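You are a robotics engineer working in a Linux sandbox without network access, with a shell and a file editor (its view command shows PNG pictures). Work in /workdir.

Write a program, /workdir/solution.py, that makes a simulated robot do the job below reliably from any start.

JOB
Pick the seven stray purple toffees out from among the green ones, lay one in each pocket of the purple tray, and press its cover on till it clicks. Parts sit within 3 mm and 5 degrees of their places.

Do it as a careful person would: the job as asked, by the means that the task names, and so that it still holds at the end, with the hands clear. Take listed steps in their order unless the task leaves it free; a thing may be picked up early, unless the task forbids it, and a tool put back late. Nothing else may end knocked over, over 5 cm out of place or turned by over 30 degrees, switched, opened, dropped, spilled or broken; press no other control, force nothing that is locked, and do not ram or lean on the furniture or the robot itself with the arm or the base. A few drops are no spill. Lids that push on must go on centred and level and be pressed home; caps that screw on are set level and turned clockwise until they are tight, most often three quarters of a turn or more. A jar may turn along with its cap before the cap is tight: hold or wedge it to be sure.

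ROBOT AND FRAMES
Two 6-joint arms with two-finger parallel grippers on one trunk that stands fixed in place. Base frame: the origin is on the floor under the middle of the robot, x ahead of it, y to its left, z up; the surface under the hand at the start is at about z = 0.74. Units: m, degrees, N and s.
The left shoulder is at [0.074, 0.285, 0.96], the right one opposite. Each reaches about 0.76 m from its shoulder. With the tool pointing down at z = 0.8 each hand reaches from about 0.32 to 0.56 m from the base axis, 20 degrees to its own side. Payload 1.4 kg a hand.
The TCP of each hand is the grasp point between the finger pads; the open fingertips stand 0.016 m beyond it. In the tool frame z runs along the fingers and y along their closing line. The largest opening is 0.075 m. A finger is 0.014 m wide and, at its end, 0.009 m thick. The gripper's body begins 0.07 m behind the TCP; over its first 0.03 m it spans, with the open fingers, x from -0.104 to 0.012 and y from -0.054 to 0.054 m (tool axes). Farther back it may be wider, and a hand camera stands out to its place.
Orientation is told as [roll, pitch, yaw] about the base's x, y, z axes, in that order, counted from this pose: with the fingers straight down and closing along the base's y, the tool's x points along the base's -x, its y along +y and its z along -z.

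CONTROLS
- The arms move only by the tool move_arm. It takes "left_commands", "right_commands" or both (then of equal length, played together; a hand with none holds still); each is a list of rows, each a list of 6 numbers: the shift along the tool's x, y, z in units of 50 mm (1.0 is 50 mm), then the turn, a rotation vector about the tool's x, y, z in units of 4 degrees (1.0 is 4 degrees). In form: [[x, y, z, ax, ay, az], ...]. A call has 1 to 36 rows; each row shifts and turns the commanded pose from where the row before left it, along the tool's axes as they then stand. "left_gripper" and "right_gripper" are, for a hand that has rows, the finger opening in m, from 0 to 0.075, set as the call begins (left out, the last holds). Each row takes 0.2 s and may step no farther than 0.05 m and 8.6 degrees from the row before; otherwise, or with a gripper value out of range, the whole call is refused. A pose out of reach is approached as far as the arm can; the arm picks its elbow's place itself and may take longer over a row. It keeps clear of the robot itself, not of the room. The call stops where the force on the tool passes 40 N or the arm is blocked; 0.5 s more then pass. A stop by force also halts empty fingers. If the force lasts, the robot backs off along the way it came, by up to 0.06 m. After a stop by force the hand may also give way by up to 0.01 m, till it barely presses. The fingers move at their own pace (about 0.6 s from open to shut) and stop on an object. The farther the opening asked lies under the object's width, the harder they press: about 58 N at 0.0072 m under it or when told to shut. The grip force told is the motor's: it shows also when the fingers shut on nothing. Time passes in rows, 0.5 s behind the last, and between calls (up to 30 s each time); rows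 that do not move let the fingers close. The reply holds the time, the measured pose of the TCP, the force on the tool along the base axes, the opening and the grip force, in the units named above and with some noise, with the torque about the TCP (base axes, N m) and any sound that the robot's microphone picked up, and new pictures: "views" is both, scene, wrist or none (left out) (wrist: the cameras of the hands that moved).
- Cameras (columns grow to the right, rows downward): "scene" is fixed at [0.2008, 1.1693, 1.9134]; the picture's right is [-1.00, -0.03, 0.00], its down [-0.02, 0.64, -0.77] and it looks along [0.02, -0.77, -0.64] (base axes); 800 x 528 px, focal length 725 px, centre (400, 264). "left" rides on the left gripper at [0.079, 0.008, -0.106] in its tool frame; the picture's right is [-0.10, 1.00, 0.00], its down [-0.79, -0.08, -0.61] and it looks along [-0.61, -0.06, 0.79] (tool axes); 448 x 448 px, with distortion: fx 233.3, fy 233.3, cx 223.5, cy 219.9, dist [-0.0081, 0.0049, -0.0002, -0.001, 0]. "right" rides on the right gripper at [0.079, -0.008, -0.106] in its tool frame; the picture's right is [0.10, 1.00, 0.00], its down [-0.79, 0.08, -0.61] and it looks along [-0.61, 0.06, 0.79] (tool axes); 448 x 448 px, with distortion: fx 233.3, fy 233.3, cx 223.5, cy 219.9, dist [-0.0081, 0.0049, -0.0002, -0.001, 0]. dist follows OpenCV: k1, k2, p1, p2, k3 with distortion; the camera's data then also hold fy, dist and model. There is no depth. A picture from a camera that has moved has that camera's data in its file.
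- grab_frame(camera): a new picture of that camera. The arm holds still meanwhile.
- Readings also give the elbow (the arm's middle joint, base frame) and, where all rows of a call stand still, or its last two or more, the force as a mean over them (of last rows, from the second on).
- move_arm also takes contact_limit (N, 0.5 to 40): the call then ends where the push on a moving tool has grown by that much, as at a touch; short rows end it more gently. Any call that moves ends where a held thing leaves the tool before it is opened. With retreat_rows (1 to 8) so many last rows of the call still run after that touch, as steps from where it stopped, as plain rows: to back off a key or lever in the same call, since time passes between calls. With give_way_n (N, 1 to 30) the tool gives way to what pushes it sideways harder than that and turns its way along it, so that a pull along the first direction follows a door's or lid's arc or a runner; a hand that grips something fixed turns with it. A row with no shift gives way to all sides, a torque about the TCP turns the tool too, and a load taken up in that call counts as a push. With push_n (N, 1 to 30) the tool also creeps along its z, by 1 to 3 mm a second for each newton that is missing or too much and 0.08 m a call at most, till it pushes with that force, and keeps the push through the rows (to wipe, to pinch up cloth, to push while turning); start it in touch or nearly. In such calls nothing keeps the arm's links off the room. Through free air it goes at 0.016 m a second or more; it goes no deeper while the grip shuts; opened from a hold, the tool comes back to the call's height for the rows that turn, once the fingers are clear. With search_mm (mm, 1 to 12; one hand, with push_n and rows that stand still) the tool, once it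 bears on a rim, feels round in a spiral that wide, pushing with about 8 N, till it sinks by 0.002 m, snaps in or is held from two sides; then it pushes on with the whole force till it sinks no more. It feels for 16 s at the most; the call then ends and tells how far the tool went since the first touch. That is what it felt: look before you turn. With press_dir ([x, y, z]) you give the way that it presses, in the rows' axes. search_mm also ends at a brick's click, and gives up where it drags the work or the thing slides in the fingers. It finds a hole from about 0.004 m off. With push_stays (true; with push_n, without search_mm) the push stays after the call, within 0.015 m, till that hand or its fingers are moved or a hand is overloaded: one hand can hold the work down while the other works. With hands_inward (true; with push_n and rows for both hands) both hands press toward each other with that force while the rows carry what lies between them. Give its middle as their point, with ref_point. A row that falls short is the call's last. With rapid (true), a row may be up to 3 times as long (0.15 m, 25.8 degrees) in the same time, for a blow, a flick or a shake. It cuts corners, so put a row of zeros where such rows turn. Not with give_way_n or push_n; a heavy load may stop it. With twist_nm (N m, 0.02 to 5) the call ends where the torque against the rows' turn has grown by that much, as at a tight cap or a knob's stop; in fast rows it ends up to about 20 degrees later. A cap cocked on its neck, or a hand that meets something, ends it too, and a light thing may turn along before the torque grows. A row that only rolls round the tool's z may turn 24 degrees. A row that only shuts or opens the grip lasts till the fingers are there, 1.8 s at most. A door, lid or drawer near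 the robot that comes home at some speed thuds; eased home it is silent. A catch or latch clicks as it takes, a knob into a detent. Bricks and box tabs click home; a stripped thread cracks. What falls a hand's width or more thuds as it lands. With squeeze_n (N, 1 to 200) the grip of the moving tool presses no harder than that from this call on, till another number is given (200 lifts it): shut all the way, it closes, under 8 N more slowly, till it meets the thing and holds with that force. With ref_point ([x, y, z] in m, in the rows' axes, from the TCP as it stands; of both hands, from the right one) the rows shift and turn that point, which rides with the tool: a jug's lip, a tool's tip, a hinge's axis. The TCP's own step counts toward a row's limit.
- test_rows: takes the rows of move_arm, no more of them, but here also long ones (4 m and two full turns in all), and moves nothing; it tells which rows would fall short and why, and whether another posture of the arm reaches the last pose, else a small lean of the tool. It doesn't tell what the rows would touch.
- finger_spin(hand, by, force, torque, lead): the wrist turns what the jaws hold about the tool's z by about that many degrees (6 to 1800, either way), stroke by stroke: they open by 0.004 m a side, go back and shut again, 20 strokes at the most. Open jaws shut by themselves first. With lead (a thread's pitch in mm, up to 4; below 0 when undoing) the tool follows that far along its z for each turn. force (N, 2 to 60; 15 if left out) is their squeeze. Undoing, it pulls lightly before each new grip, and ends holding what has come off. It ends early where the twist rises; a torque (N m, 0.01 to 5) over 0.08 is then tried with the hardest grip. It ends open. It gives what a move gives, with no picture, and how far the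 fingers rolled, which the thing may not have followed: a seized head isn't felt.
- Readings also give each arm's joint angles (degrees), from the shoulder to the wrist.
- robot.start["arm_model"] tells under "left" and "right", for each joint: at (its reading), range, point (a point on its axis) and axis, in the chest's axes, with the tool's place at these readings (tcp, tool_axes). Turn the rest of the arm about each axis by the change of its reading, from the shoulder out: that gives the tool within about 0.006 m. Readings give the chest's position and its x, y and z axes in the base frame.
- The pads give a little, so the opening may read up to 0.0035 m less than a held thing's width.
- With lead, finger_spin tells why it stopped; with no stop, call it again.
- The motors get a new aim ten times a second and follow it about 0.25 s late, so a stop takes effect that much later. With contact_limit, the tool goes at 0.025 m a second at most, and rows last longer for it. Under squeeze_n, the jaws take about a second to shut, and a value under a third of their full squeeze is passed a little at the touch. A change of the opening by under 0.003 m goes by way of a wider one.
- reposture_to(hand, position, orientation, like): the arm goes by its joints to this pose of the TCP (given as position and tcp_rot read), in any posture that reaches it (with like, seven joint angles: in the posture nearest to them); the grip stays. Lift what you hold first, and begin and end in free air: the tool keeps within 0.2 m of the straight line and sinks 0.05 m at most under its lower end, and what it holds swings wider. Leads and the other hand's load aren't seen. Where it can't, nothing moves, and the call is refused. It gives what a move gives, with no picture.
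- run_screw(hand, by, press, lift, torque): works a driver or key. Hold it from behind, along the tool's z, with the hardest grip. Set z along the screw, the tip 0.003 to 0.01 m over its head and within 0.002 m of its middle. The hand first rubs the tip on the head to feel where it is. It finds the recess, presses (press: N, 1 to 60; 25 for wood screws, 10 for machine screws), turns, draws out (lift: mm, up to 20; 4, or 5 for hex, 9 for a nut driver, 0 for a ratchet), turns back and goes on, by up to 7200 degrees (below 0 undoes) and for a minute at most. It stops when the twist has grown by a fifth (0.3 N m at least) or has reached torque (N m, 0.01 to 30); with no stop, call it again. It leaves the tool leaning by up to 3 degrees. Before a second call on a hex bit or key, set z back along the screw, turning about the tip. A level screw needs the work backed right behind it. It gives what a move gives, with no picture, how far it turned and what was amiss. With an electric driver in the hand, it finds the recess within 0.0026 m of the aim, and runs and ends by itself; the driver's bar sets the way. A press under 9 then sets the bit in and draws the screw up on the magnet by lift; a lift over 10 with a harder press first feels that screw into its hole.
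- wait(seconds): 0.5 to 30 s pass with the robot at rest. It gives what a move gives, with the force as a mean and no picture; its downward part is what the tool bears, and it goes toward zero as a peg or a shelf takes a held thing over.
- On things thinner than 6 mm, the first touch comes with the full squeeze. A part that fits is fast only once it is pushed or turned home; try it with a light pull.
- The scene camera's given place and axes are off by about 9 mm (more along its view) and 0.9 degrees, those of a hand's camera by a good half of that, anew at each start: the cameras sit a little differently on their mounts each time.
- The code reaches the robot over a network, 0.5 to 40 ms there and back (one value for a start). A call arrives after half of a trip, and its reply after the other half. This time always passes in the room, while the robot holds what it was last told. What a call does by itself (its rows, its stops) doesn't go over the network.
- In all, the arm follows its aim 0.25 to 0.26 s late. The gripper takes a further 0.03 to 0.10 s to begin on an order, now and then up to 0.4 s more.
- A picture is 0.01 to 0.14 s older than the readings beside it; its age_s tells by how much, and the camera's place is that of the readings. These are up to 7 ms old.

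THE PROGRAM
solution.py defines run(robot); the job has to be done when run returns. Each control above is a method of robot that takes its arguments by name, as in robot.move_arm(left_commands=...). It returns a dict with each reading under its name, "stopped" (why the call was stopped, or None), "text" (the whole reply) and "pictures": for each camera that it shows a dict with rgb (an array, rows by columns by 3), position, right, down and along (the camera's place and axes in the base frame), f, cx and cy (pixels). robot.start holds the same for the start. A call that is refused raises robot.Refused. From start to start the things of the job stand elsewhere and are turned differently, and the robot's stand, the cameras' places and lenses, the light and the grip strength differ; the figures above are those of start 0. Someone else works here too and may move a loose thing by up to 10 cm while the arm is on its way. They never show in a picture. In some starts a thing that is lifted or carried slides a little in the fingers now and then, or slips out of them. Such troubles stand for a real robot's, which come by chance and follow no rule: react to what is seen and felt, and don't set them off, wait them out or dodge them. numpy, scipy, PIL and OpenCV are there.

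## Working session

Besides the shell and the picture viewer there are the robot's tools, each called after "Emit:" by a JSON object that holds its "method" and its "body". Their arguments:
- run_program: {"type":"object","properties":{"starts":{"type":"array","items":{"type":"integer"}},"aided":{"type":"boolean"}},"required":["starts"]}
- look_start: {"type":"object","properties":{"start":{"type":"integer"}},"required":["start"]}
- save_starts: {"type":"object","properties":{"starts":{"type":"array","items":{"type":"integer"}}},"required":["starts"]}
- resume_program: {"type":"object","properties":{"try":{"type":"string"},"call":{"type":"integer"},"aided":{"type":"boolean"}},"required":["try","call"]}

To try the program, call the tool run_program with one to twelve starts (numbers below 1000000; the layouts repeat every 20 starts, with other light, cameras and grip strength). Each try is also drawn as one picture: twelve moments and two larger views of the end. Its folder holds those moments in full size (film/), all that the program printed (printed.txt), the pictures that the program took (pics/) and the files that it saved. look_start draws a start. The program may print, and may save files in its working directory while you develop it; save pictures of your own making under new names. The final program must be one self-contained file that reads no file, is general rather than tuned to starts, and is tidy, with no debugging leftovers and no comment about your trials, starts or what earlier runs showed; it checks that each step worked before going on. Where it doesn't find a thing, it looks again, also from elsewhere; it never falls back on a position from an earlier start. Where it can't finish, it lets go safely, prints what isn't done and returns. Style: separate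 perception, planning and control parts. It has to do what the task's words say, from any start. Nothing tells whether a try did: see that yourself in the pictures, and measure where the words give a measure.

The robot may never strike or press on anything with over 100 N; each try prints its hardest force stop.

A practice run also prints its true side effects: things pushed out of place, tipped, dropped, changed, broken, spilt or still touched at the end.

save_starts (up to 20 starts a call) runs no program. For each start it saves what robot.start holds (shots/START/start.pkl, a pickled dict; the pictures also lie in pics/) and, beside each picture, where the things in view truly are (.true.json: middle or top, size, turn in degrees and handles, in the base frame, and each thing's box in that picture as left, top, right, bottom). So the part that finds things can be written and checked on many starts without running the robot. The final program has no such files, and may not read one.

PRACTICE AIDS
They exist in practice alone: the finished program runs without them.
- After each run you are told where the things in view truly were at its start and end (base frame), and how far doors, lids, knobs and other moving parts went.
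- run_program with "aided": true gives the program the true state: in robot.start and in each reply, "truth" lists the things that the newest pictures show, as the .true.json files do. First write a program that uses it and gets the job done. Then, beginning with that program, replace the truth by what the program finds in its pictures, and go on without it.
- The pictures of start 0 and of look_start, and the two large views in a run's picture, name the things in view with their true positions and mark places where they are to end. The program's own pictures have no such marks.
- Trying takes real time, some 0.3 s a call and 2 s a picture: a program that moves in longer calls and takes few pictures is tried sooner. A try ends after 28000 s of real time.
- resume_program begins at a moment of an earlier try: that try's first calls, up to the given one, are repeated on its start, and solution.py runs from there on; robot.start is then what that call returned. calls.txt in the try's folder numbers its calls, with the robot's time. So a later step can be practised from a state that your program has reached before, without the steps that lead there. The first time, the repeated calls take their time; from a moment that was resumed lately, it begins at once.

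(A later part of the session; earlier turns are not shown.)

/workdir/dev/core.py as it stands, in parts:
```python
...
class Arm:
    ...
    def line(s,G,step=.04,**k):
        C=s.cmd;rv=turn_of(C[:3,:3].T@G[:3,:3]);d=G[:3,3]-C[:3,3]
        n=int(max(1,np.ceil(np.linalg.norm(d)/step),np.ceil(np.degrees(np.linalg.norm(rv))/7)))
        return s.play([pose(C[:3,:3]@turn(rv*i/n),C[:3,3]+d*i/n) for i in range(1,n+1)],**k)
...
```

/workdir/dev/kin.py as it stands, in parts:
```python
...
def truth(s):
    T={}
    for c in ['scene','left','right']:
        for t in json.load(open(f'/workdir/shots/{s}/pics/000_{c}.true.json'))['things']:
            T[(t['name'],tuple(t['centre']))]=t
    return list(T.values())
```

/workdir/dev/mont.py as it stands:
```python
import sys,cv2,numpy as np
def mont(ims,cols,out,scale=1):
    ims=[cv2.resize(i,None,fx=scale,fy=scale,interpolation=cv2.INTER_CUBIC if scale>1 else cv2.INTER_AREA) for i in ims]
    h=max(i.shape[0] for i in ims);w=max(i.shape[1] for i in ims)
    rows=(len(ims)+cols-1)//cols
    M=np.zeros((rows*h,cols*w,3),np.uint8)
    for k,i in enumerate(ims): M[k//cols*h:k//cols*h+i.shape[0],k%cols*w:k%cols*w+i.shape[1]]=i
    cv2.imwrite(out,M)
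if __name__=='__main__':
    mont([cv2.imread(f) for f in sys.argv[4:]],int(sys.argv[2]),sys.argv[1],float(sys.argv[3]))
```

```bash
cd /workdir; ls; ls dev; cat dev/mk.sh; cat dev/harness.py; cat dev/p1.py
```

```text
__pycache__
dev
pics
runs
shots
solution.py
start0
tmp
__pycache__
an3.py
an6.py
base.py
core.py
e1.py
e2.py
e3.py
e4.py
e5.py
e6.py
e7.py
fit0.py
harness.py
kin.py
mk.sh
mont.py
p1.py
p2.py
reach.py
rect.py
show.py
sol.py
tips.py
#!/bin/bash
cd /workdir; cat dev/p1.py dev/p2.py ${1:-dev/p3.py} dev/harness.py > solution.py; cp solution.py dev/sol.py; python3 -m py_compile solution.py


import pickle as _pk, traceback as _tb
class _Spy:
    def __init__(s,r): s._r=r; s.start=r.start; s.Refused=r.Refused; s.log=[('start',{},r.start,'')]
    def __getattr__(s,n):
        f=getattr(s._r,n)
        def g(*a,**k):
            r=f(*a,**k); who='>'.join(x.name for x in _tb.extract_stack()[:-1] if x.filename==g.__code__.co_filename and x.name not in('run','play','straight'))
            s.log.append((n,k,r,who)); h='left' if 'left_commands' in k else 'right'
            if n!='test_rows' and h+'_position' in r:
                _tr.append(f"{len(s.log)-1} {r['time']} {who} {h[0]} {r[h+'_position']} {r[h+'_tcp_rot']} F{r[h+'_force']} w{r[h+'_width']} g{r[h+'_grasp_force']} {r['stopped'] or ''} {[(a,v) for a,v in r.items() if 'reach' in a or 'sound' in a or 'hear' in a] or ''}")
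            return r
        return g
_tr=[]
def dbg(*a): _tr.append('   # '+' '.join(str(np.round(x,2)) if isinstance(x,(np.ndarray,float)) else str(x) for x in a))
_run=run
def run(robot):
    spy=_Spy(robot); np.set_printoptions(suppress=True,linewidth=200)
    try: _run(spy)
    finally:
        _pk.dump(spy.log,open('log.pkl','wb')); open('trace.txt','w').write('\n'.join(_tr)+'\n')
"""Sort the purple toffees into the tasting tray and press its cover on.

The joint readings are degrees off and the hand cameras sit loosely, so every
fine step is steered by pictures: outlines of the parts are fitted to the hand
camera's image, and the camera is tied to the tool by finding the fingertips.
Lengths are in metres and angles in radians unless a name says otherwise.
"""
import cv2
import numpy as np
from scipy.ndimage import map_coordinates
from scipy.spatial.transform import Rotation

MM = 1e-3
DEG = np.pi / 180

TABLE_Z = 0.74
BIN_FLOOR_Z = TABLE_Z + 4 * MM
TOFFEE_HALF = np.array([15.5, 30, 8]) * MM
TRAY_HALF = np.array([101, 85]) * MM
DECK_HALF = np.array([95.7, 80]) * MM
FLANGE_H, POCKET_FLOOR_H, DECK_H = 7 * MM, 8.7 * MM, 14 * MM
POCKET_HALF = np.array([16.5, 31.3]) * MM
POCKETS = np.array([(44 * (i - 1.5), -36) for i in range(4)]
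                   + [(44 * (i - 1), 36) for i in range(3)]) * MM

FINGERS_DOWN = np.diag([-1.0, 1.0, -1.0])
FULL_OPENING = 75 * MM
FINGER_REACH, FINGER_HALF_WIDTH = 16 * MM, 7 * MM
SEEN_TIP = np.array([7.5, 1.7, 12.7]) * MM


# ------------------------------------------------------------------ geometry

def rotation(vector):
    return Rotation.from_rotvec(vector).as_matrix()


def rotvec(matrix):
    return Rotation.from_matrix(matrix).as_rotvec()


def pose(rot=np.eye(3), pos=(0, 0, 0)):
    frame = np.eye(4)
    frame[:3, :3], frame[:3, 3] = rot, pos
    return frame


def flat_pose(x, y, z, yaw):
    return pose(rotation([0, 0, yaw]), (x, y, z))


def inverse(frame):
    return pose(frame[:3, :3].T, -frame[:3, :3].T @ frame[:3, 3])


def transform(frame, points):
    return np.asarray(points) @ frame[:3, :3].T + frame[:3, 3]


def small_move(six):
    return pose(rotation(six[3:]), six[:3])


def shifted(frame, x=0.0, y=0.0, z=0.0):
    return pose(frame[:3, :3], frame[:3, 3] + (x, y, z))


def gap(frame, goal):
    """Shift and turn, along the base axes, that take frame to goal."""
    return np.r_[goal[:3, 3] - frame[:3, 3], rotvec(goal[:3, :3] @ frame[:3, :3].T)]


def moved(frame, six):
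    return pose(rotation(six[3:]) @ frame[:3, :3], frame[:3, 3] + six[:3])


def yaw_of(frame):
    return np.arctan2(frame[1, 0], frame[0, 0])


def wrap(angle, period=2 * np.pi):
    return (angle + period / 2) % period - period / 2


def orthonormal(matrix):
    u, _, vt = np.linalg.svd(matrix)
    return u @ vt


def tool_pose(pos, yaw, lean=0.0):
    """Fingers down; a positive lean points them away from the hand's camera."""
    return pose(rotation([0, 0, yaw]) @ rotation([0, -lean, 0]) @ FINGERS_DOWN, pos)


def rectangle_points(half, step, inset):
    """Points along the sides of a rectangle, with their outward normals."""
    points, normals = [], []
    for normal in np.array([(1.0, 0), (-1, 0), (0, 1), (0, -1)]):
        along = np.array([-normal[1], normal[0]])
        reach = np.abs(along) @ half - inset
        spots = np.linspace(-reach, reach, int(2 * reach / step) + 1)[:, None]
        points.append(normal * half + spots * along)
        normals.append(normal + 0 * spots)
    return np.vstack(points), np.vstack(normals)


def with_z(points, z=0.0):
    return np.concatenate([points, np.broadcast_to(z, points.shape[:-1])[..., None]], axis=-1)


def robust_fit(residuals, information, scale, start=None, rounds=3):
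    """Gauss-Newton with a Cauchy loss and a zero-mean prior of the given information."""
    x = np.zeros(len(information)) if start is None else start
    for _ in range(rounds):
        r = residuals(x)
        jac = np.array([residuals(x + step) - r for step in 1e-6 * np.eye(len(x))]).T / 1e-6
        weight = 1 / (1 + (r / scale) ** 2) / max(scale, 0.6) ** 2
        hessian = jac.T @ (jac * weight[:, None]) + information
        x = x - np.linalg.solve(hessian, jac.T @ (weight * r) + information @ x)
    return x, hessian


# ---------------------------------------------------------------- perception

def sample(image, pixels):
    return map_coordinates(image, [pixels[..., 1], pixels[..., 0]], order=1, cval=np.nan)


class View:
    """A white-balanced picture, scaled so that the table has a brightness of about 1."""

    def __init__(self, picture):
        self.focal = np.array([picture["f"], picture.get("fy", picture["f"])])
        self.centre = np.array([picture["cx"], picture["cy"]])
        self.dist = np.array(picture.get("dist", np.zeros(5)), float)
        axes = np.array([picture["right"], picture["down"], picture["along"]]).T
        self.pose = pose(orthonormal(axes), picture["position"])
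        rgb = np.asarray(picture["rgb"], np.float32)
        pixels = rgb[::3, ::3].reshape(-1, 3)
        grey = pixels[np.ptp(pixels, axis=1) < 0.25 * pixels.mean(1)]
        light = grey[grey.mean(1) >= 0.6 * np.percentile(grey.mean(1), 90)]
        self.rgb = rgb / np.median(light, axis=0)
        self.green, self.blue = self.rgb[..., 1], self.rgb[..., 2]
        self.soft = cv2.GaussianBlur(self.rgb, (0, 0), 0.8)
        self.purple = (self.soft[..., 2] - self.soft[..., 1]) / (self.soft.mean(2) + 0.1)

    def project(self, points):
        depth = np.maximum(points[..., 2], 1e-3)
        x, y = points[..., 0] / depth, points[..., 1] / depth
        k1, k2, p1, p2, k3 = self.dist
        r2 = np.minimum(x * x + y * y, 4)
        gain = 1 + r2 * (k1 + r2 * (k2 + r2 * k3))
        bent = np.stack([x * gain + 2 * p1 * x * y + p2 * (r2 + 2 * x * x),
                         y * gain + p1 * (r2 + 2 * y * y) + 2 * p2 * x * y], -1)
        return bent * self.focal + self.centre

    def edges(self, image, frame, points, normals, radius, along=None):
        """The strongest rise in brightness near each model point, along its normal."""
        along = np.cross([0, 0, 1.0], normals) if along is None else along
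        at = self.project(transform(frame, points))
        tangent = self.project(transform(frame, points + MM * along)) - at
        tangent /= np.linalg.norm(tangent, axis=1)[:, None] + 1e-9
        normal = np.c_[-tangent[:, 1], tangent[:, 0]]
        outward = self.project(transform(frame, points + MM * normals)) - at
        normal *= np.sign((normal * outward).sum(1))[:, None]
        steps = np.arange(-radius - 1, radius + 1.01, 0.25)
        line = at[:, None] + steps[None, :, None] * normal[:, None]
        profile = sum(sample(image, line + k * tangent[:, None]) for k in (-0.7, 0, 0.7)) / 3
        rise, steps = np.nan_to_num(profile[:, 8:] - profile[:, :-8]), steps[4:-4]
        peak = rise.max(1)
        near_peak = np.abs(steps - steps[rise.argmax(1)][:, None]) < 2
        weight = np.clip(rise - peak[:, None] / 2, 0, None) * near_peak
        offset = (weight * steps).sum(1) / (weight.sum(1) + 1e-9)
        peak = peak * np.isfinite(profile).all(1) * (np.abs(offset) < radius - 0.5)
        return at + offset[:, None] * normal, normal, peak


class Matches:
    """Model points paired with the picture's edges."""

    def __init__(self, points, pixels, normals, good):
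        self.points, self.pixels, self.normals = points[good], pixels[good], normals[good]
        self.good = good

    def errors(self, view, frame):
        return ((view.project(transform(frame, self.points)) - self.pixels) * self.normals).sum(1)

    def hits(self, view, frame, within=1.0):
        """For every model point, whether an edge was found right at it."""
        hit = self.good.copy()
        hit[self.good] = np.abs(self.errors(view, frame)) < within
        return hit


def match_tray(view, frame, radius):
    eye = inverse(frame)[:3, 3]
    rim, out = rectangle_points(POCKET_HALF, 5 * MM, 5 * MM)
    rim, out = (POCKETS[:, None] + rim).reshape(-1, 2), np.tile(out, (len(POCKETS), 1))
    wall_shows = ((eye[:2] - rim) * out).sum(1) < 0
    border, away = rectangle_points(TRAY_HALF, 5 * MM, 12 * MM)
    flange, deck, eye_at = np.abs(away) @ TRAY_HALF, np.abs(away) @ DECK_HALF, away @ eye[:2]
    side_shows = eye_at > flange
    deck_hides = ~side_shows & ((deck - eye_at) / (eye[2] - DECK_H) > (flange - eye_at) / (eye[2] - FLANGE_H))
    border = border + away * np.where(deck_hides, deck - flange, 0)[:, None]
    points = np.vstack([with_z(rim, np.where(wall_shows, POCKET_FLOOR_H, DECK_H)),
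                        with_z(border, np.where(side_shows, 0, np.where(deck_hides, DECK_H, FLANGE_H)))])
    pixels, normals, rise = view.edges(view.green, frame, points, with_z(np.vstack([-out, away])), radius)
    inside, outside = pixels - 2.5 * normals, pixels + 2.5 * normals
    good = ((rise > 0.1) & (sample(view.purple, inside) > 0.2) & (sample(view.purple, outside) < 0.15)
            & (sample(view.green, outside) > 0.4))
    return Matches(points, pixels, normals, good)


def toffee_outline():
    """Points on the two crimps: halfway up each tooth, and along the crimps' sides."""
    ends = [(x, s * 28.25, 0, 0, s, 0) for s in (-1, 1) for x in np.arange(-13.95, 14, 3.1)]
    sides = [(s * 15.4, e * y, 0, s, 0, 0) for e in (-1, 1) for s in (-1, 1) for y in (21, 23, 25, 27)]
    table = np.array(ends + sides, float)
    return table[:, :3] * MM, table[:, 3:]


def match_toffee(view, frame, radius):
    points, out = toffee_outline()
    pixels, normals, rise = view.edges(view.blue, frame, points, out, radius)
    inside = pixels - 2.5 * normals
    good = (rise > 0.07) & (sample(view.soft[..., 2], inside) < 0.5) & (sample(view.purple, inside) > 0.1)
    return Matches(points, pixels, normals, good)


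def find_fingertips(view, mount, opening):
    """The camera's pose on the tool from where the fingertips show, or None if they are unclear."""
    tips = np.array([SEEN_TIP * (1, side, 1) + (0, side * opening / 2, 0) for side in (-1, 1)])
    zoom, found = 8, []
    for column, row in view.project(transform(inverse(mount), tips)).astype(int):
        patch = cv2.resize(view.green[row - 35:row + 55, column - 35:column + 35], None,
                           fx=zoom, fy=zoom, interpolation=cv2.INTER_CUBIC)
        dark, light = np.percentile(patch, 6), np.median(patch[:20 * zoom])
        count, labels = cv2.connectedComponents((patch < (dark + light) / 2).astype(np.uint8))
        rows, columns = np.nonzero(labels == np.bincount(labels[-1], minlength=count + 1)[1:].argmax() + 1)
        if light < 1.8 * dark or len(rows) == 0 or rows.min() == 0:
            return None
        point = columns[rows < rows.min() + 1.5 * zoom]
        if np.ptp(point) > 9 * zoom:
            return None
        found.append((column - 35.5 + (point.mean() + 0.5) / zoom, row - 35.5 + rows.min() / zoom))

    def errors(x):
        return (view.project(transform(inverse(moved(mount, x)), tips)) - found).ravel() * 4

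    x, _ = robust_fit(errors, np.diag(np.array([30 * MM] * 3 + [1.5 * DEG] * 3) ** -2.0), 2.0, rounds=25)
    plausible = np.abs(x[:3]).max() < 16 * MM and np.abs(x[3:]).max() < 2 * DEG
    return moved(mount, x) if plausible else None


class Eye:
    """A hand's camera, and what it tells about the hand's true tilt and height.

    The reading's error is kept as two tilts in the arm's own vertical plane and a
    height, and is updated by every fit of things that lie flat.
    """

    def __init__(self):
        self.mount = None
        self.error = np.zeros(3)
        self.covariance = np.diag([2.5 * DEG, 2.5 * DEG, 6 * MM]) ** 2
        self.view = self.reading = self.bearing = None

    def take(self, picture, reading, bearing):
        if self.reading is not None:
            step = gap(self.reading, reading)
            change = min(np.linalg.norm(step[:3]) / 0.2 + np.linalg.norm(step[3:]), 2.0) + 0.12
            self.covariance = self.covariance + np.diag([0.8 * DEG, 0.8 * DEG, 3 * MM]) ** 2 * change ** 2
        self.view, self.reading, self.bearing = View(picture), reading, bearing

    def offset(self, bearing, change=0.0):
        tilt_out, tilt_round, height = self.error + change
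        return np.r_[0, 0, height, rotation([0, 0, bearing]) @ (tilt_out, tilt_round, 0)]

    def hand(self, change=0.0):
        return moved(self.reading, self.offset(self.bearing, change))

    def camera(self, change=0.0):
        return self.hand(change) @ self.mount

    def from_above(self, image, centre, reach, z, cell):
        """A square map of the image laid on the plane at height z, with each cell's place."""
        span = np.arange(-round(reach / cell), round(reach / cell) + 1) * cell
        places = np.dstack(np.meshgrid(centre[0] + span, centre[1] + span))
        pixels = self.view.project(transform(inverse(self.camera()), with_z(places, z)))
        return sample(image, pixels).astype(np.float32), places

    def fit_flat(self, things, radii, spread=10 * MM):
        """Fit (matcher, pose) pairs that lie flat; gives their poses, hits and the error's update."""
        loose = np.tile([spread, spread, spread / 0.1], len(things)) ** -2.0
        information = np.diag(np.r_[0, 0, 0, loose])
        information[:3, :3] = np.linalg.inv(self.covariance)

        def placed(x):
            return [moved(frame, np.r_[dx, dy, 0, 0, 0, turn])
                    for (_, frame), (dx, dy, turn) in zip(things, x[3:].reshape(-1, 3))]

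        def seen(x):
            to_camera = inverse(self.camera(x[:3]))
            return [to_camera @ frame for frame in placed(x)]

        def errors(x):
            return np.concatenate([m.errors(self.view, frame) for m, frame in zip(matches, seen(x))])

        x = np.zeros(len(information))
        for radius in radii:
            matches = [match(self.view, frame, radius) for (match, _), frame in zip(things, seen(x))]
            x, hessian = robust_fit(errors, information, radius / 5, x)
        hits = [m.hits(self.view, frame) for m, frame in zip(matches, seen(x))]
        return placed(x), hits, (self.error + x[:3], np.linalg.inv(hessian)[:3, :3])

    def accept(self, update):
        self.error, self.covariance = update

    def fit_free(self, match, frame, spreads, radii):
        """Fit a thing in all six ways, starting from its pose in the tool's frame."""
        start = inverse(self.mount) @ frame
        x = np.zeros(6)
        for radius in radii:
            matches = match(self.view, start @ small_move(x), radius)
            x, _ = robust_fit(lambda x: matches.errors(self.view, start @ small_move(x)),
                              np.diag(np.asarray(spreads) ** -2.0), radius / 5, x)
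        return frame @ small_move(x), matches.hits(self.view, start @ small_move(x))


def template_search(top, places, template, reach, yaws):
    """Best score and yaw at every cell for a template given as a function of its own x and y."""
    cell = places[0, 1, 0] - places[0, 0, 0]
    span = np.arange(-round(reach / cell), round(reach / cell) + 1) * cell
    x, y = np.meshgrid(span, span)
    scores = []
    for yaw in yaws:
        kernel = template(x * np.cos(yaw) + y * np.sin(yaw), y * np.cos(yaw) - x * np.sin(yaw))
        kernel = (kernel / kernel[kernel > 0].sum()).astype(np.float32)
        scores.append(cv2.filter2D(np.nan_to_num(top), -1, kernel, borderType=cv2.BORDER_CONSTANT))
    return np.max(scores, axis=0), np.asarray(yaws)[np.argmax(scores, axis=0)]


def tray_template(x, y):
    plastic = (np.abs(x) < TRAY_HALF[0]) & (np.abs(y) < TRAY_HALF[1])
    weight = np.where(plastic, 1.0, -1.0 * ((np.abs(x) < TRAY_HALF[0] + 0.02) & (np.abs(y) < TRAY_HALF[1] + 0.02)))
    for px, py in POCKETS:
        weight[(np.abs(x - px) < POCKET_HALF[0]) & (np.abs(y - py) < POCKET_HALF[1])] = -0.7
    return weight


def toffee_template(x, y):
    x, y = np.abs(x) / MM, np.abs(y) / MM
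    return np.select([(x < 15) & (y < 18), (x < 15) & (y < 29), (x < 21) & (y < 35)], [0.15, 1.0, -0.6], 0.0)


def tray_colour(view):
    return np.clip(view.purple / 0.3, 0, 1) * np.clip((view.soft[..., 2] - 0.35) / 0.25, 0, 1)


def crimp_colour(view):
    return np.clip((view.purple - 0.08) / 0.17, 0, 1) * np.clip((0.6 - view.soft[..., 2]) / 0.25, 0, 1)


def search_tray(eye, centre, reach):
    top, places = eye.from_above(tray_colour(eye.view), centre, reach + 0.14, TABLE_Z + 0.012, 3 * MM)
    score, yaw = template_search(top, places, tray_template, 0.16, np.arange(0, 360, 4) * DEG)
    best = np.unravel_index(score.argmax(), score.shape)
    return flat_pose(*places[best], TABLE_Z, yaw[best]) if score[best] > 0.25 else None


def search_toffees(eye, centre, reach, z):
    top, places = eye.from_above(crimp_colour(eye.view), centre, reach + 0.04, z, 2 * MM)
    score, yaw = template_search(top, places, toffee_template, 0.042, np.arange(0, 180, 6) * DEG)
    score[np.linalg.norm(places - centre[:2], axis=2) > reach] = 0
    found = []
    while score.max() > 0.5 and len(found) < 12:
        best = np.unravel_index(score.argmax(), score.shape)
        found.append(flat_pose(*places[best], z, yaw[best]))
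        local = transform(inverse(found[-1]), with_z(places, z))
        score[(np.abs(local[..., 0]) < 0.027) & (np.abs(local[..., 1]) < 0.05)] = 0
    return found
```

```bash
cd /workdir; cat dev/p2.py; cat dev/e5.py; cat dev/show.py; cat dev/kin.py
```

```text
# ------------------------------------------------------------------ planning

class Kinematics:
    """The arm's joints as the robot describes them."""

    def __init__(self, start, side):
        model = start["arm_model"][side]
        self.used = [i for i, axis in enumerate(model["axis"]) if np.any(axis)]
        chest = pose(np.array(start["chest axes"]).T, start["chest position"])
        self.at = np.array(model["at"])[self.used] * DEG
        self.limits = np.array(model["range"])[self.used] * DEG + (3 * DEG, -3 * DEG)
        self.limits[2, 0] = max(self.limits[2, 0], 25 * DEG)
        self.points = transform(chest, np.array(model["point"])[self.used])
        axes = np.array(model["axis"])[self.used] @ chest[:3, :3].T
        self.axes = axes / np.linalg.norm(axes, axis=1)[:, None]
        self.tool = chest @ pose(orthonormal(np.array(model["tool_axes"]).T), model["tcp"])

    def bearing(self, pos):
        return np.arctan2(pos[1] - self.points[0, 1], pos[0] - self.points[0, 0])

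    def forward(self, joints):
        frame, points, axes = np.eye(4), [], []
        for turn, point, axis in zip(rotation(self.axes * (joints - self.at)[:, None]), self.points, self.axes):
            points.append(transform(frame, point))
            axes.append(frame[:3, :3] @ axis)
            frame = frame @ pose(turn, point - turn @ point)
        frame = frame @ self.tool
        return frame, np.vstack([np.cross(axes, frame[:3, 3] - points).T, np.transpose(axes)])

    def solve(self, goal):
        """Joint angles that reach the goal with some room to spare, or None."""
        bearing = self.bearing(goal[:3, 3])
        roll = wrap(bearing - yaw_of(goal @ pose(FINGERS_DOWN)))
        joints = np.array([bearing * np.sign(self.axes[0, 2]), 0.6, 1.7, 0.9, np.pi / 2,
                           roll * np.sign(self.axes[5] @ self.tool[:3, 2])])
        weight = np.array([1, 1, 1, 0.2, 0.2, 0.2])
        for _ in range(25):
            joints = np.clip(joints, *self.limits.T)
            frame, jac = self.forward(joints)
            error, jac = weight * gap(frame, goal), jac * weight[:, None]
            if np.linalg.norm(error) < 2e-5:
                return joints
            step = np.linalg.solve(jac.T @ jac + 1e-5 * np.eye(6), jac.T @ error)
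            joints = joints + step * min(1, 0.5 / np.abs(step).max())
        return None


def grip_on(yaw_flip, lean, tip_height, along=0.0):
    """The tool's pose in the frame of a thing that is gripped across its x axis.

    tip_height is how far the fingers' lowest corner stays above the thing's origin.
    """
    drop = FINGER_REACH * np.cos(lean) + FINGER_HALF_WIDTH * abs(np.sin(lean))
    heading = -1 if yaw_flip else 1
    return tool_pose((0, along - heading * 0.01 * np.sin(lean), tip_height + drop), heading * np.pi / 2, lean)


# ------------------------------------------------------------------- control

class Hand:
    """Moves one arm, in poses as the eye believes them to be."""

    def __init__(self, robot, side):
        self.robot, self.side = robot, side
        self.arm = Kinematics(robot.start, side)
        self.eye = Eye()
        self.reply = robot.start
        self.command = self.reading()
        self.interrupted = False

    def reading(self):
        turn = Rotation.from_euler("xyz", self.reply[self.side + "_tcp_rot"], degrees=True).as_matrix()
        return pose(turn @ FINGERS_DOWN, self.reply[self.side + "_position"])

    def opening(self):
        return self.reply[self.side + "_width"]

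    def pose(self):
        reading = self.reading()
        return moved(reading, self.eye.offset(self.arm.bearing(reading[:3, 3])))

    def as_read(self, goal):
        return moved(goal, -self.eye.offset(self.arm.bearing(goal[:3, 3])))

    def reaches(self, *goals):
        return all(self.arm.solve(self.as_read(goal)) is not None for goal in goals)

    def play(self, path, opening=None, rest=0, look=True, **options):
        """Run through the commanded poses, then take a picture."""
        rows = []
        for before, after in zip([self.command] + path, path):
            step = inverse(before) @ after
            rows.append(np.r_[step[:3, 3] / 0.05, rotvec(step[:3, :3]) / (4 * DEG)].tolist())
        options[self.side + "_commands"] = rows + [[0.0] * 6] * rest
        if opening is not None:
            options[self.side + "_gripper"] = float(opening)
        self.reply = self.robot.move_arm(views="wrist" if look else "none", **options)
        self.interrupted = bool(self.reply["stopped"]) or any("out of reach" in key for key in self.reply)
        if self.interrupted:
            self.command = self.reading()
        elif path:
            self.command = path[-1]
        if look:
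            reading = self.reading()
            self.eye.take(self.reply["pictures"][self.side], reading, self.arm.bearing(reading[:3, 3]))

    def straight(self, command, step=0.035, **options):
        way = gap(self.command, command)
        count = int(max(np.linalg.norm(way[:3]) / step, np.linalg.norm(way[3:]) / (7 * DEG))) + 1
        self.play([moved(self.command, way * (i + 1) / count) for i in range(count)], **options)

    def go(self, goal, **options):
        self.straight(self.as_read(goal), **options)

    def nudge(self, six, **options):
        self.straight(moved(self.command, np.asarray(six, float)), **options)

    def grip(self, opening, **options):
        self.play([], opening=opening, rest=options.pop("rest", 2), **options)

    def swing(self, goal, **options):
        """Go by the joints, which keeps clear of their limits, and never dip below the ends."""
        command = self.as_read(goal)
        first = np.array(self.reply[self.side + "_joint angles"])[self.arm.used] * DEG
        last = self.arm.solve(command)
        if last is None:
            return self.straight(command, **options)
        lowest = min(self.command[2, 3], command[2, 3])
        fine = [self.arm.forward(first + (last - first) * share)[0] for share in np.linspace(0, 1, 41)]
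        ways = np.array([gap(a, b) for a, b in zip(fine, fine[1:])])
        count = int(40 * max(np.linalg.norm(ways[:, :3], axis=1).max() / 0.036,
                             np.linalg.norm(ways[:, 3:], axis=1).max() / (7 * DEG))) + 1
        path = [self.arm.forward(first + (last - first) * i / count)[0] for i in range(1, count)]
        path = [shifted(frame, z=max(lowest - frame[2, 3], 0)) for frame in path] + [command]
        while len(path) > 30:
            self.play(path[:30], look=False)
            if self.interrupted:
                return self.grip(None, rest=1)
            path = path[30:]
        self.play(path, **options)

def mm(six): return np.r_[six[:3]/MM,six[3:]/DEG]
def run(robot):
    L,R=Hand(robot,'left'),Hand(robot,'right')
    L.swing(tool_pose((.28,.4,.98),0),look=False)
    R.swing(tool_pose((.45,-.2,.93),0,20*DEG))
    e=R.eye; e.mount=find_fingertips(e.view,inverse(e.reading)@e.view.pose,R.opening()); dbg('mount',e.mount[:3,3]/MM)
    R.swing(tool_pose((.28,-.29,.92),0,-20*DEG))
    tray=search_tray(e,(.28,-.3),.2)
    (tray,),h,u=e.fit_flat([(match_tray,tray)],(10,6,4,3,2.5)); e.accept(u); dbg('tray',tray[:3,3]/MM,yaw_of(tray)/DEG,h[0].mean(),e.error/[DEG,DEG,MM])
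    for k,(pocket,off) in enumerate([(4,(0,0)),(5,(2,0)),(6,(0,2.5))]):
        R.swing(tool_pose((.31,-.03,.90),50*DEG,-5*DEG),opening=.041)
        T=search_toffees(e,np.array([.32,0]),.2,.752)
        T,h,u=e.fit_flat([(match_toffee,t) for t in T],(6,4,3,2.5)); e.accept(u)
        for t,x in zip(T,h): dbg('toffee',t[:3,3]/MM,yaw_of(t)/DEG,x.mean())
        dbg(e.error/[DEG,DEG,MM])
        t=min(T,key=lambda t:np.hypot(t[0,3]-.06,t[1,3]+.3))
        flip=abs(wrap(yaw_of(t)+np.pi/2-R.arm.bearing(t[:3,3])))>np.pi/2
        g=grip_on(flip,-10*DEG,-4*MM)
        for i,up in enumerate((.05,.018,.018,.018)):
            G=shifted(t@g,z=up)
            if i==0:R.swing(G)
            elif i==1:R.go(G)
            else:R.nudge(gap(R.pose(),G))
            (t,),h,u=e.fit_flat([(match_toffee,t)],(8,5,3,2.5)); e.accept(u)
            dbg('hover',mm(gap(R.pose(),shifted(t@g,z=up))),h[0].mean(),e.error/[DEG,DEG,MM])
        for i in range(2):
            R.nudge(gap(R.pose(),t@g),step=.01)
            (t,),h,u=e.fit_flat([(match_toffee,t)],(5,3,2.5)); e.accept(u)
            dbg('down',mm(gap(R.pose(),t@g)),h[0].mean(),e.error/[DEG,DEG,MM])
        held=held0=inverse(R.pose())@t
        def hold():
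            f,h=e.fit_free(match_toffee,held,[1*MM,5*MM,3*MM,4*DEG,2*DEG,3*DEG],(6,4,3,2.5))
            dbg('held',f[:3,3]/MM,mm(gap(np.eye(4),inverse(held0)@f)),h.mean());return f
        R.grip(0,squeeze_n=20,rest=6);hold()
        R.nudge([0,0,.07,0,0,0],step=.02);held=hold()
        def goal(up):
            P=tray@pose(pos=(*(POCKETS[pocket]+np.array(off)*MM),POCKET_FLOOR_H+.008+up))
            return min((P@flat_pose(0,0,0,a)@inverse(held) for a in(0,np.pi)),key=lambda G:G[0,0])
        def see(up):
            nonlocal tray,held
            (tray,),h,u=e.fit_flat([(match_tray,tray)],(10,6,4,3,2.5) if up>.02 else (4,3,2.5)); e.accept(u);held=hold()
            d=gap(R.pose(),goal(up));dbg('place',mm(d),h[0].mean(),e.error/[DEG,DEG,MM]);return d
        R.swing(goal(.07));see(.07)
        R.go(goal(.015));d=see(.015)
        R.nudge(gap(R.pose(),goal(.008)))
        for i in range(8):
            d=see(.008)
            if np.abs(d[:2]).max()<.5*MM and abs(d[2])<1.5*MM:break
            R.nudge(d*.8)
        for i in range(3):
            R.nudge([0,0,-.004,0,0,0]);see(0)
        R.grip(R.opening()+.007,rest=3);see(0)
        R.nudge([0,0,.05,0,0,0],step=.02)
        R.swing(tool_pose(transform(tray,[0,0,.11]),0,-25*DEG))
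import sys,pickle,cv2,numpy as np
from mont import mont
run=sys.argv[1];ids=[int(a) for a in sys.argv[2].split(',')];cols=int(sys.argv[3]);sc=float(sys.argv[4])
box=[int(a) for a in sys.argv[5].split(',')] if len(sys.argv)>5 else [0,0,448,448]
L=pickle.load(open(f'/workdir/runs/{run}/log.pkl','rb'));ims=[]
for i in ids:
    for c,p in L[i][2].get('pictures',{}).items():
        im=((p['rgb'][box[1]:box[3],box[0]:box[2],::-1]/255.)**.7*255).astype('uint8');im=cv2.resize(im,None,fx=sc,fy=sc,interpolation=cv2.INTER_CUBIC if sc>1 else cv2.INTER_AREA)
        cv2.putText(im,str(i),(3,16),0,.6,(0,255,255),2);ims.append(im)
mont(ims,cols,'/workdir/tmp/a.png')
import numpy as np, json, pickle
from scipy.spatial.transform import Rotation as Rot
R0=np.diag([-1.,1,-1])
def rotv(v): return Rot.from_rotvec(v).as_matrix()
def rpy(a): return Rot.from_euler('xyz',a,degrees=True).as_matrix()@R0
def T_of(R,p):
    T=np.eye(4);T[:3,:3]=R;T[:3,3]=p;return T
def inv(T):
    return T_of(T[:3,:3].T,-T[:3,:3].T@T[:3,3])
class Arm:
    def __init__(s,start,hand):
        m=start['arm_model'][hand]; k=[0,1,3,4,5,6]
        s.at=np.radians(np.array(m['at'])[k]); s.rng=np.radians(np.array(m['range'])[k])
        c=np.array(start['chest position'])
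        s.pt=np.array(m['point'])[k]+c; s.ax=np.array(m['axis'])[k]; s.ax/=np.linalg.norm(s.ax,axis=1)[:,None]
        R=np.array(m['tool_axes']).T; u,_,v=np.linalg.svd(R)
        s.T0=T_of(u@v,np.array(m['tcp'])+c)
    def fk(s,q,jac=False):
        T=np.eye(4);P=[];A=[]
        for i in range(6):
            P.append(T[:3,:3]@s.pt[i]+T[:3,3]);A.append(T[:3,:3]@s.ax[i])
            R=rotv(s.ax[i]*(q[i]-s.at[i])); T=T@T_of(R,s.pt[i]-R@s.pt[i])
        T=T@s.T0
        if not jac: return T
        P=np.array(P);A=np.array(A)
        return T,np.vstack([np.cross(A,T[:3,3]-P).T,A.T]),P,A
    def ik(s,G,q=None):
        q=s.at.copy() if q is None else q.copy()
        for it in range(60):
            T,J,_,_=s.fk(q,True)
            e=np.r_[G[:3,3]-T[:3,3],0.2*Rot.from_matrix(G[:3,:3]@T[:3,:3].T).as_rotvec()]
            J=J.copy();J[3:]*=0.2
            if np.linalg.norm(e)<1e-4: break
            d=np.linalg.solve(J.T@J+1e-5*np.eye(6),J.T@e); d*=min(1,0.4/np.abs(d).max())
            q=np.clip(q+d,s.rng[:,0],s.rng[:,1])
        return q,np.linalg.norm(e)
def tool_R(yaw,lean=0):
    return rotv([0,0,np.radians(yaw)])@rotv([0,-np.radians(lean),0])@R0
def truth(s):
    T={}
    for c in ['scene','left','right']:
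        for t in json.load(open(f'/workdir/shots/{s}/pics/000_{c}.true.json'))['things']:
            T[(t['name'],tuple(t['centre']))]=t
    return list(T.values())
```

View /workdir/start0/pics/000_scene.png

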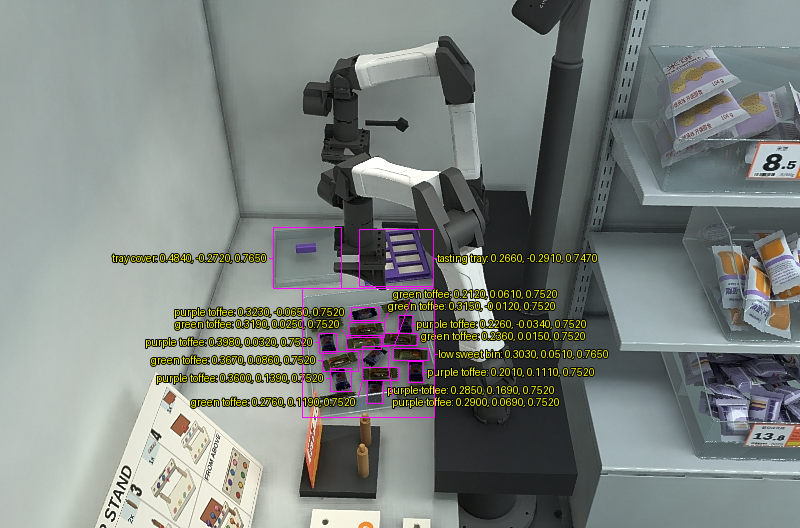

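```bash
cd /workdir; ls runs runs/006_start0 runs/006_start0/film; python3 - <<'E'
import sys; sys.path.insert(0,'dev')
from kin import *
for t in truth(0): print({k:v for k,v in t.items() if k not in('box',)})
E
```

```text
runs:
002_start0
003_start0
004_start0
004_start4
004_start8
005_start15
006_start0
007_start8
008_start8

runs/006_start0:
calls.txt
film
film.png
log.pkl
pics
printed.txt
solution.py
trace.txt

runs/006_start0/film:
00_0s.png
01_13s.png
02_19s.png
03_31s.png
04_42s.png
05_47s.png
06_58s.png
07_63s.png
08_75s.png
09_88s.png
10_94s.png
11_104s.png
{'name': 'tasting tray', 'centre': [0.266, -0.291, 0.747], 'size': [0.202, 0.17, 0.014], 'yaw': -78.0, 'tilt': 0, 'foot_top_z': [0.74, 0.754]}
{'name': 'purple toffee', 'centre': [0.201, 0.111, 0.752], 'size': [0.031, 0.06, 0.016], 'yaw': -176.0, 'tilt': 0, 'foot_top_z': [0.744, 0.76]}
{'name': 'purple toffee', 'centre': [0.226, -0.034, 0.752], 'size': [0.031, 0.06, 0.016], 'yaw': 180.0, 'tilt': 0, 'foot_top_z': [0.744, 0.76]}
{'name': 'purple toffee', 'centre': [0.285, 0.169, 0.752], 'size': [0.031, 0.06, 0.016], 'yaw': 1.0, 'tilt': 0, 'foot_top_z': [0.744, 0.76]}
{'name': 'purple toffee', 'centre': [0.29, 0.069, 0.752], 'size': [0.031, 0.06, 0.016], 'yaw': 146.0, 'tilt': 0, 'foot_top_z': [0.744, 0.76]}
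{'name': 'purple toffee', 'centre': [0.323, -0.065, 0.752], 'size': [0.031, 0.06, 0.016], 'yaw': -71.0, 'tilt': 0, 'foot_top_z': [0.744, 0.76]}
{'name': 'purple toffee', 'centre': [0.36, 0.139, 0.752], 'size': [0.031, 0.06, 0.016], 'yaw': 21.0, 'tilt': 0, 'foot_top_z': [0.744, 0.76]}
{'name': 'purple toffee', 'centre': [0.398, 0.032, 0.752], 'size': [0.031, 0.06, 0.016], 'yaw': -165.0, 'tilt': 0, 'foot_top_z': [0.744, 0.76]}
{'name': 'tray cover', 'centre': [0.484, -0.272, 0.765], 'size': [0.196, 0.164, 0.05], 'yaw': -82.0, 'tilt': 0, 'foot_top_z': [0.74, 0.79]}
{'name': 'green toffee', 'centre': [0.236, 0.015, 0.752], 'size': [0.03, 0.077, 0.016], 'yaw': -94.0, 'tilt': 0, 'foot_top_z': [0.744, 0.76]}
{'name': 'green toffee', 'centre': [0.319, 0.025, 0.752], 'size': [0.03, 0.077, 0.016], 'yaw': 105.0, 'tilt': 0, 'foot_top_z': [0.744, 0.76]}
{'name': 'green toffee', 'centre': [0.315, -0.012, 0.752], 'size': [0.03, 0.077, 0.016], 'yaw': -75.0, 'tilt': 0, 'foot_top_z': [0.744, 0.76]}
{'name': 'low sweet bin', 'centre': [0.303, 0.051, 0.765], 'size': [0.32, 0.27, 0.05], 'yaw': -78.0, 'tilt': 0, 'foot_top_z': [0.74, 0.79]}
{'name': 'green toffee', 'centre': [0.212, 0.061, 0.752], 'size': [0.03, 0.077, 0.016], 'yaw': 89.0, 'tilt': 0, 'foot_top_z': [0.744, 0.76]}
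{'name': 'green toffee', 'centre': [0.276, 0.119, 0.752], 'size': [0.03, 0.077, 0.016], 'yaw': -84.0, 'tilt': 0, 'foot_top_z': [0.744, 0.76]}
{'name': 'green toffee', 'centre': [0.367, 0.086, 0.752], 'size': [0.03, 0.077, 0.016], 'yaw': -65.0, 'tilt': 0, 'foot_top_z': [0.744, 0.76]}
```

```bash
cd /workdir; cat > dev/plan20.py <<'E'
import sys; sys.path.insert(0,'/workdir/dev')
from kin import *
import cv2
from mont import mont
ims=[]
S=420
def px(p): return (int(400*0.55+ -(p[1]+0.15)*S),int((0.72-p[0])*S))
for s in range(20):
    im=np.full((270,440,3),255,'uint8')
    for t in truth(s):
        c=np.array(t['centre'][:2]);h=np.array(t['size'][:2])/2;y=np.radians(t['yaw']);R=np.array([[np.cos(y),-np.sin(y)],[np.sin(y),np.cos(y)]])
        P=[px(c+R@(h*k)) for k in ((1,1),(1,-1),(-1,-1),(-1,1))]
        col={'purple toffee':(200,0,160),'green toffee':(0,160,0),'tray cover':(200,120,0),'tasting tray':(255,0,255)}.get(t['name'],(0,0,0))
        cv2.polylines(im,[np.array(P)],True,col,1,cv2.LINE_AA)
    cv2.line(im,px((.214,.4)),px((.214,-.7)),(0,0,255),1)
    cv2.circle(im,px((.06,-.3)),int(.52*S),(180,180,180),1)
    cv2.circle(im,px((.06,.3)),int(.52*S),(180,220,220),1)
    cv2.putText(im,str(s),(3,16),0,.6,(0,0,0),2)
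    ims.append(im)
mont(ims,4,'/workdir/tmp/a.png')
E
python3 dev/plan20.py
```

```text
(no output)
```

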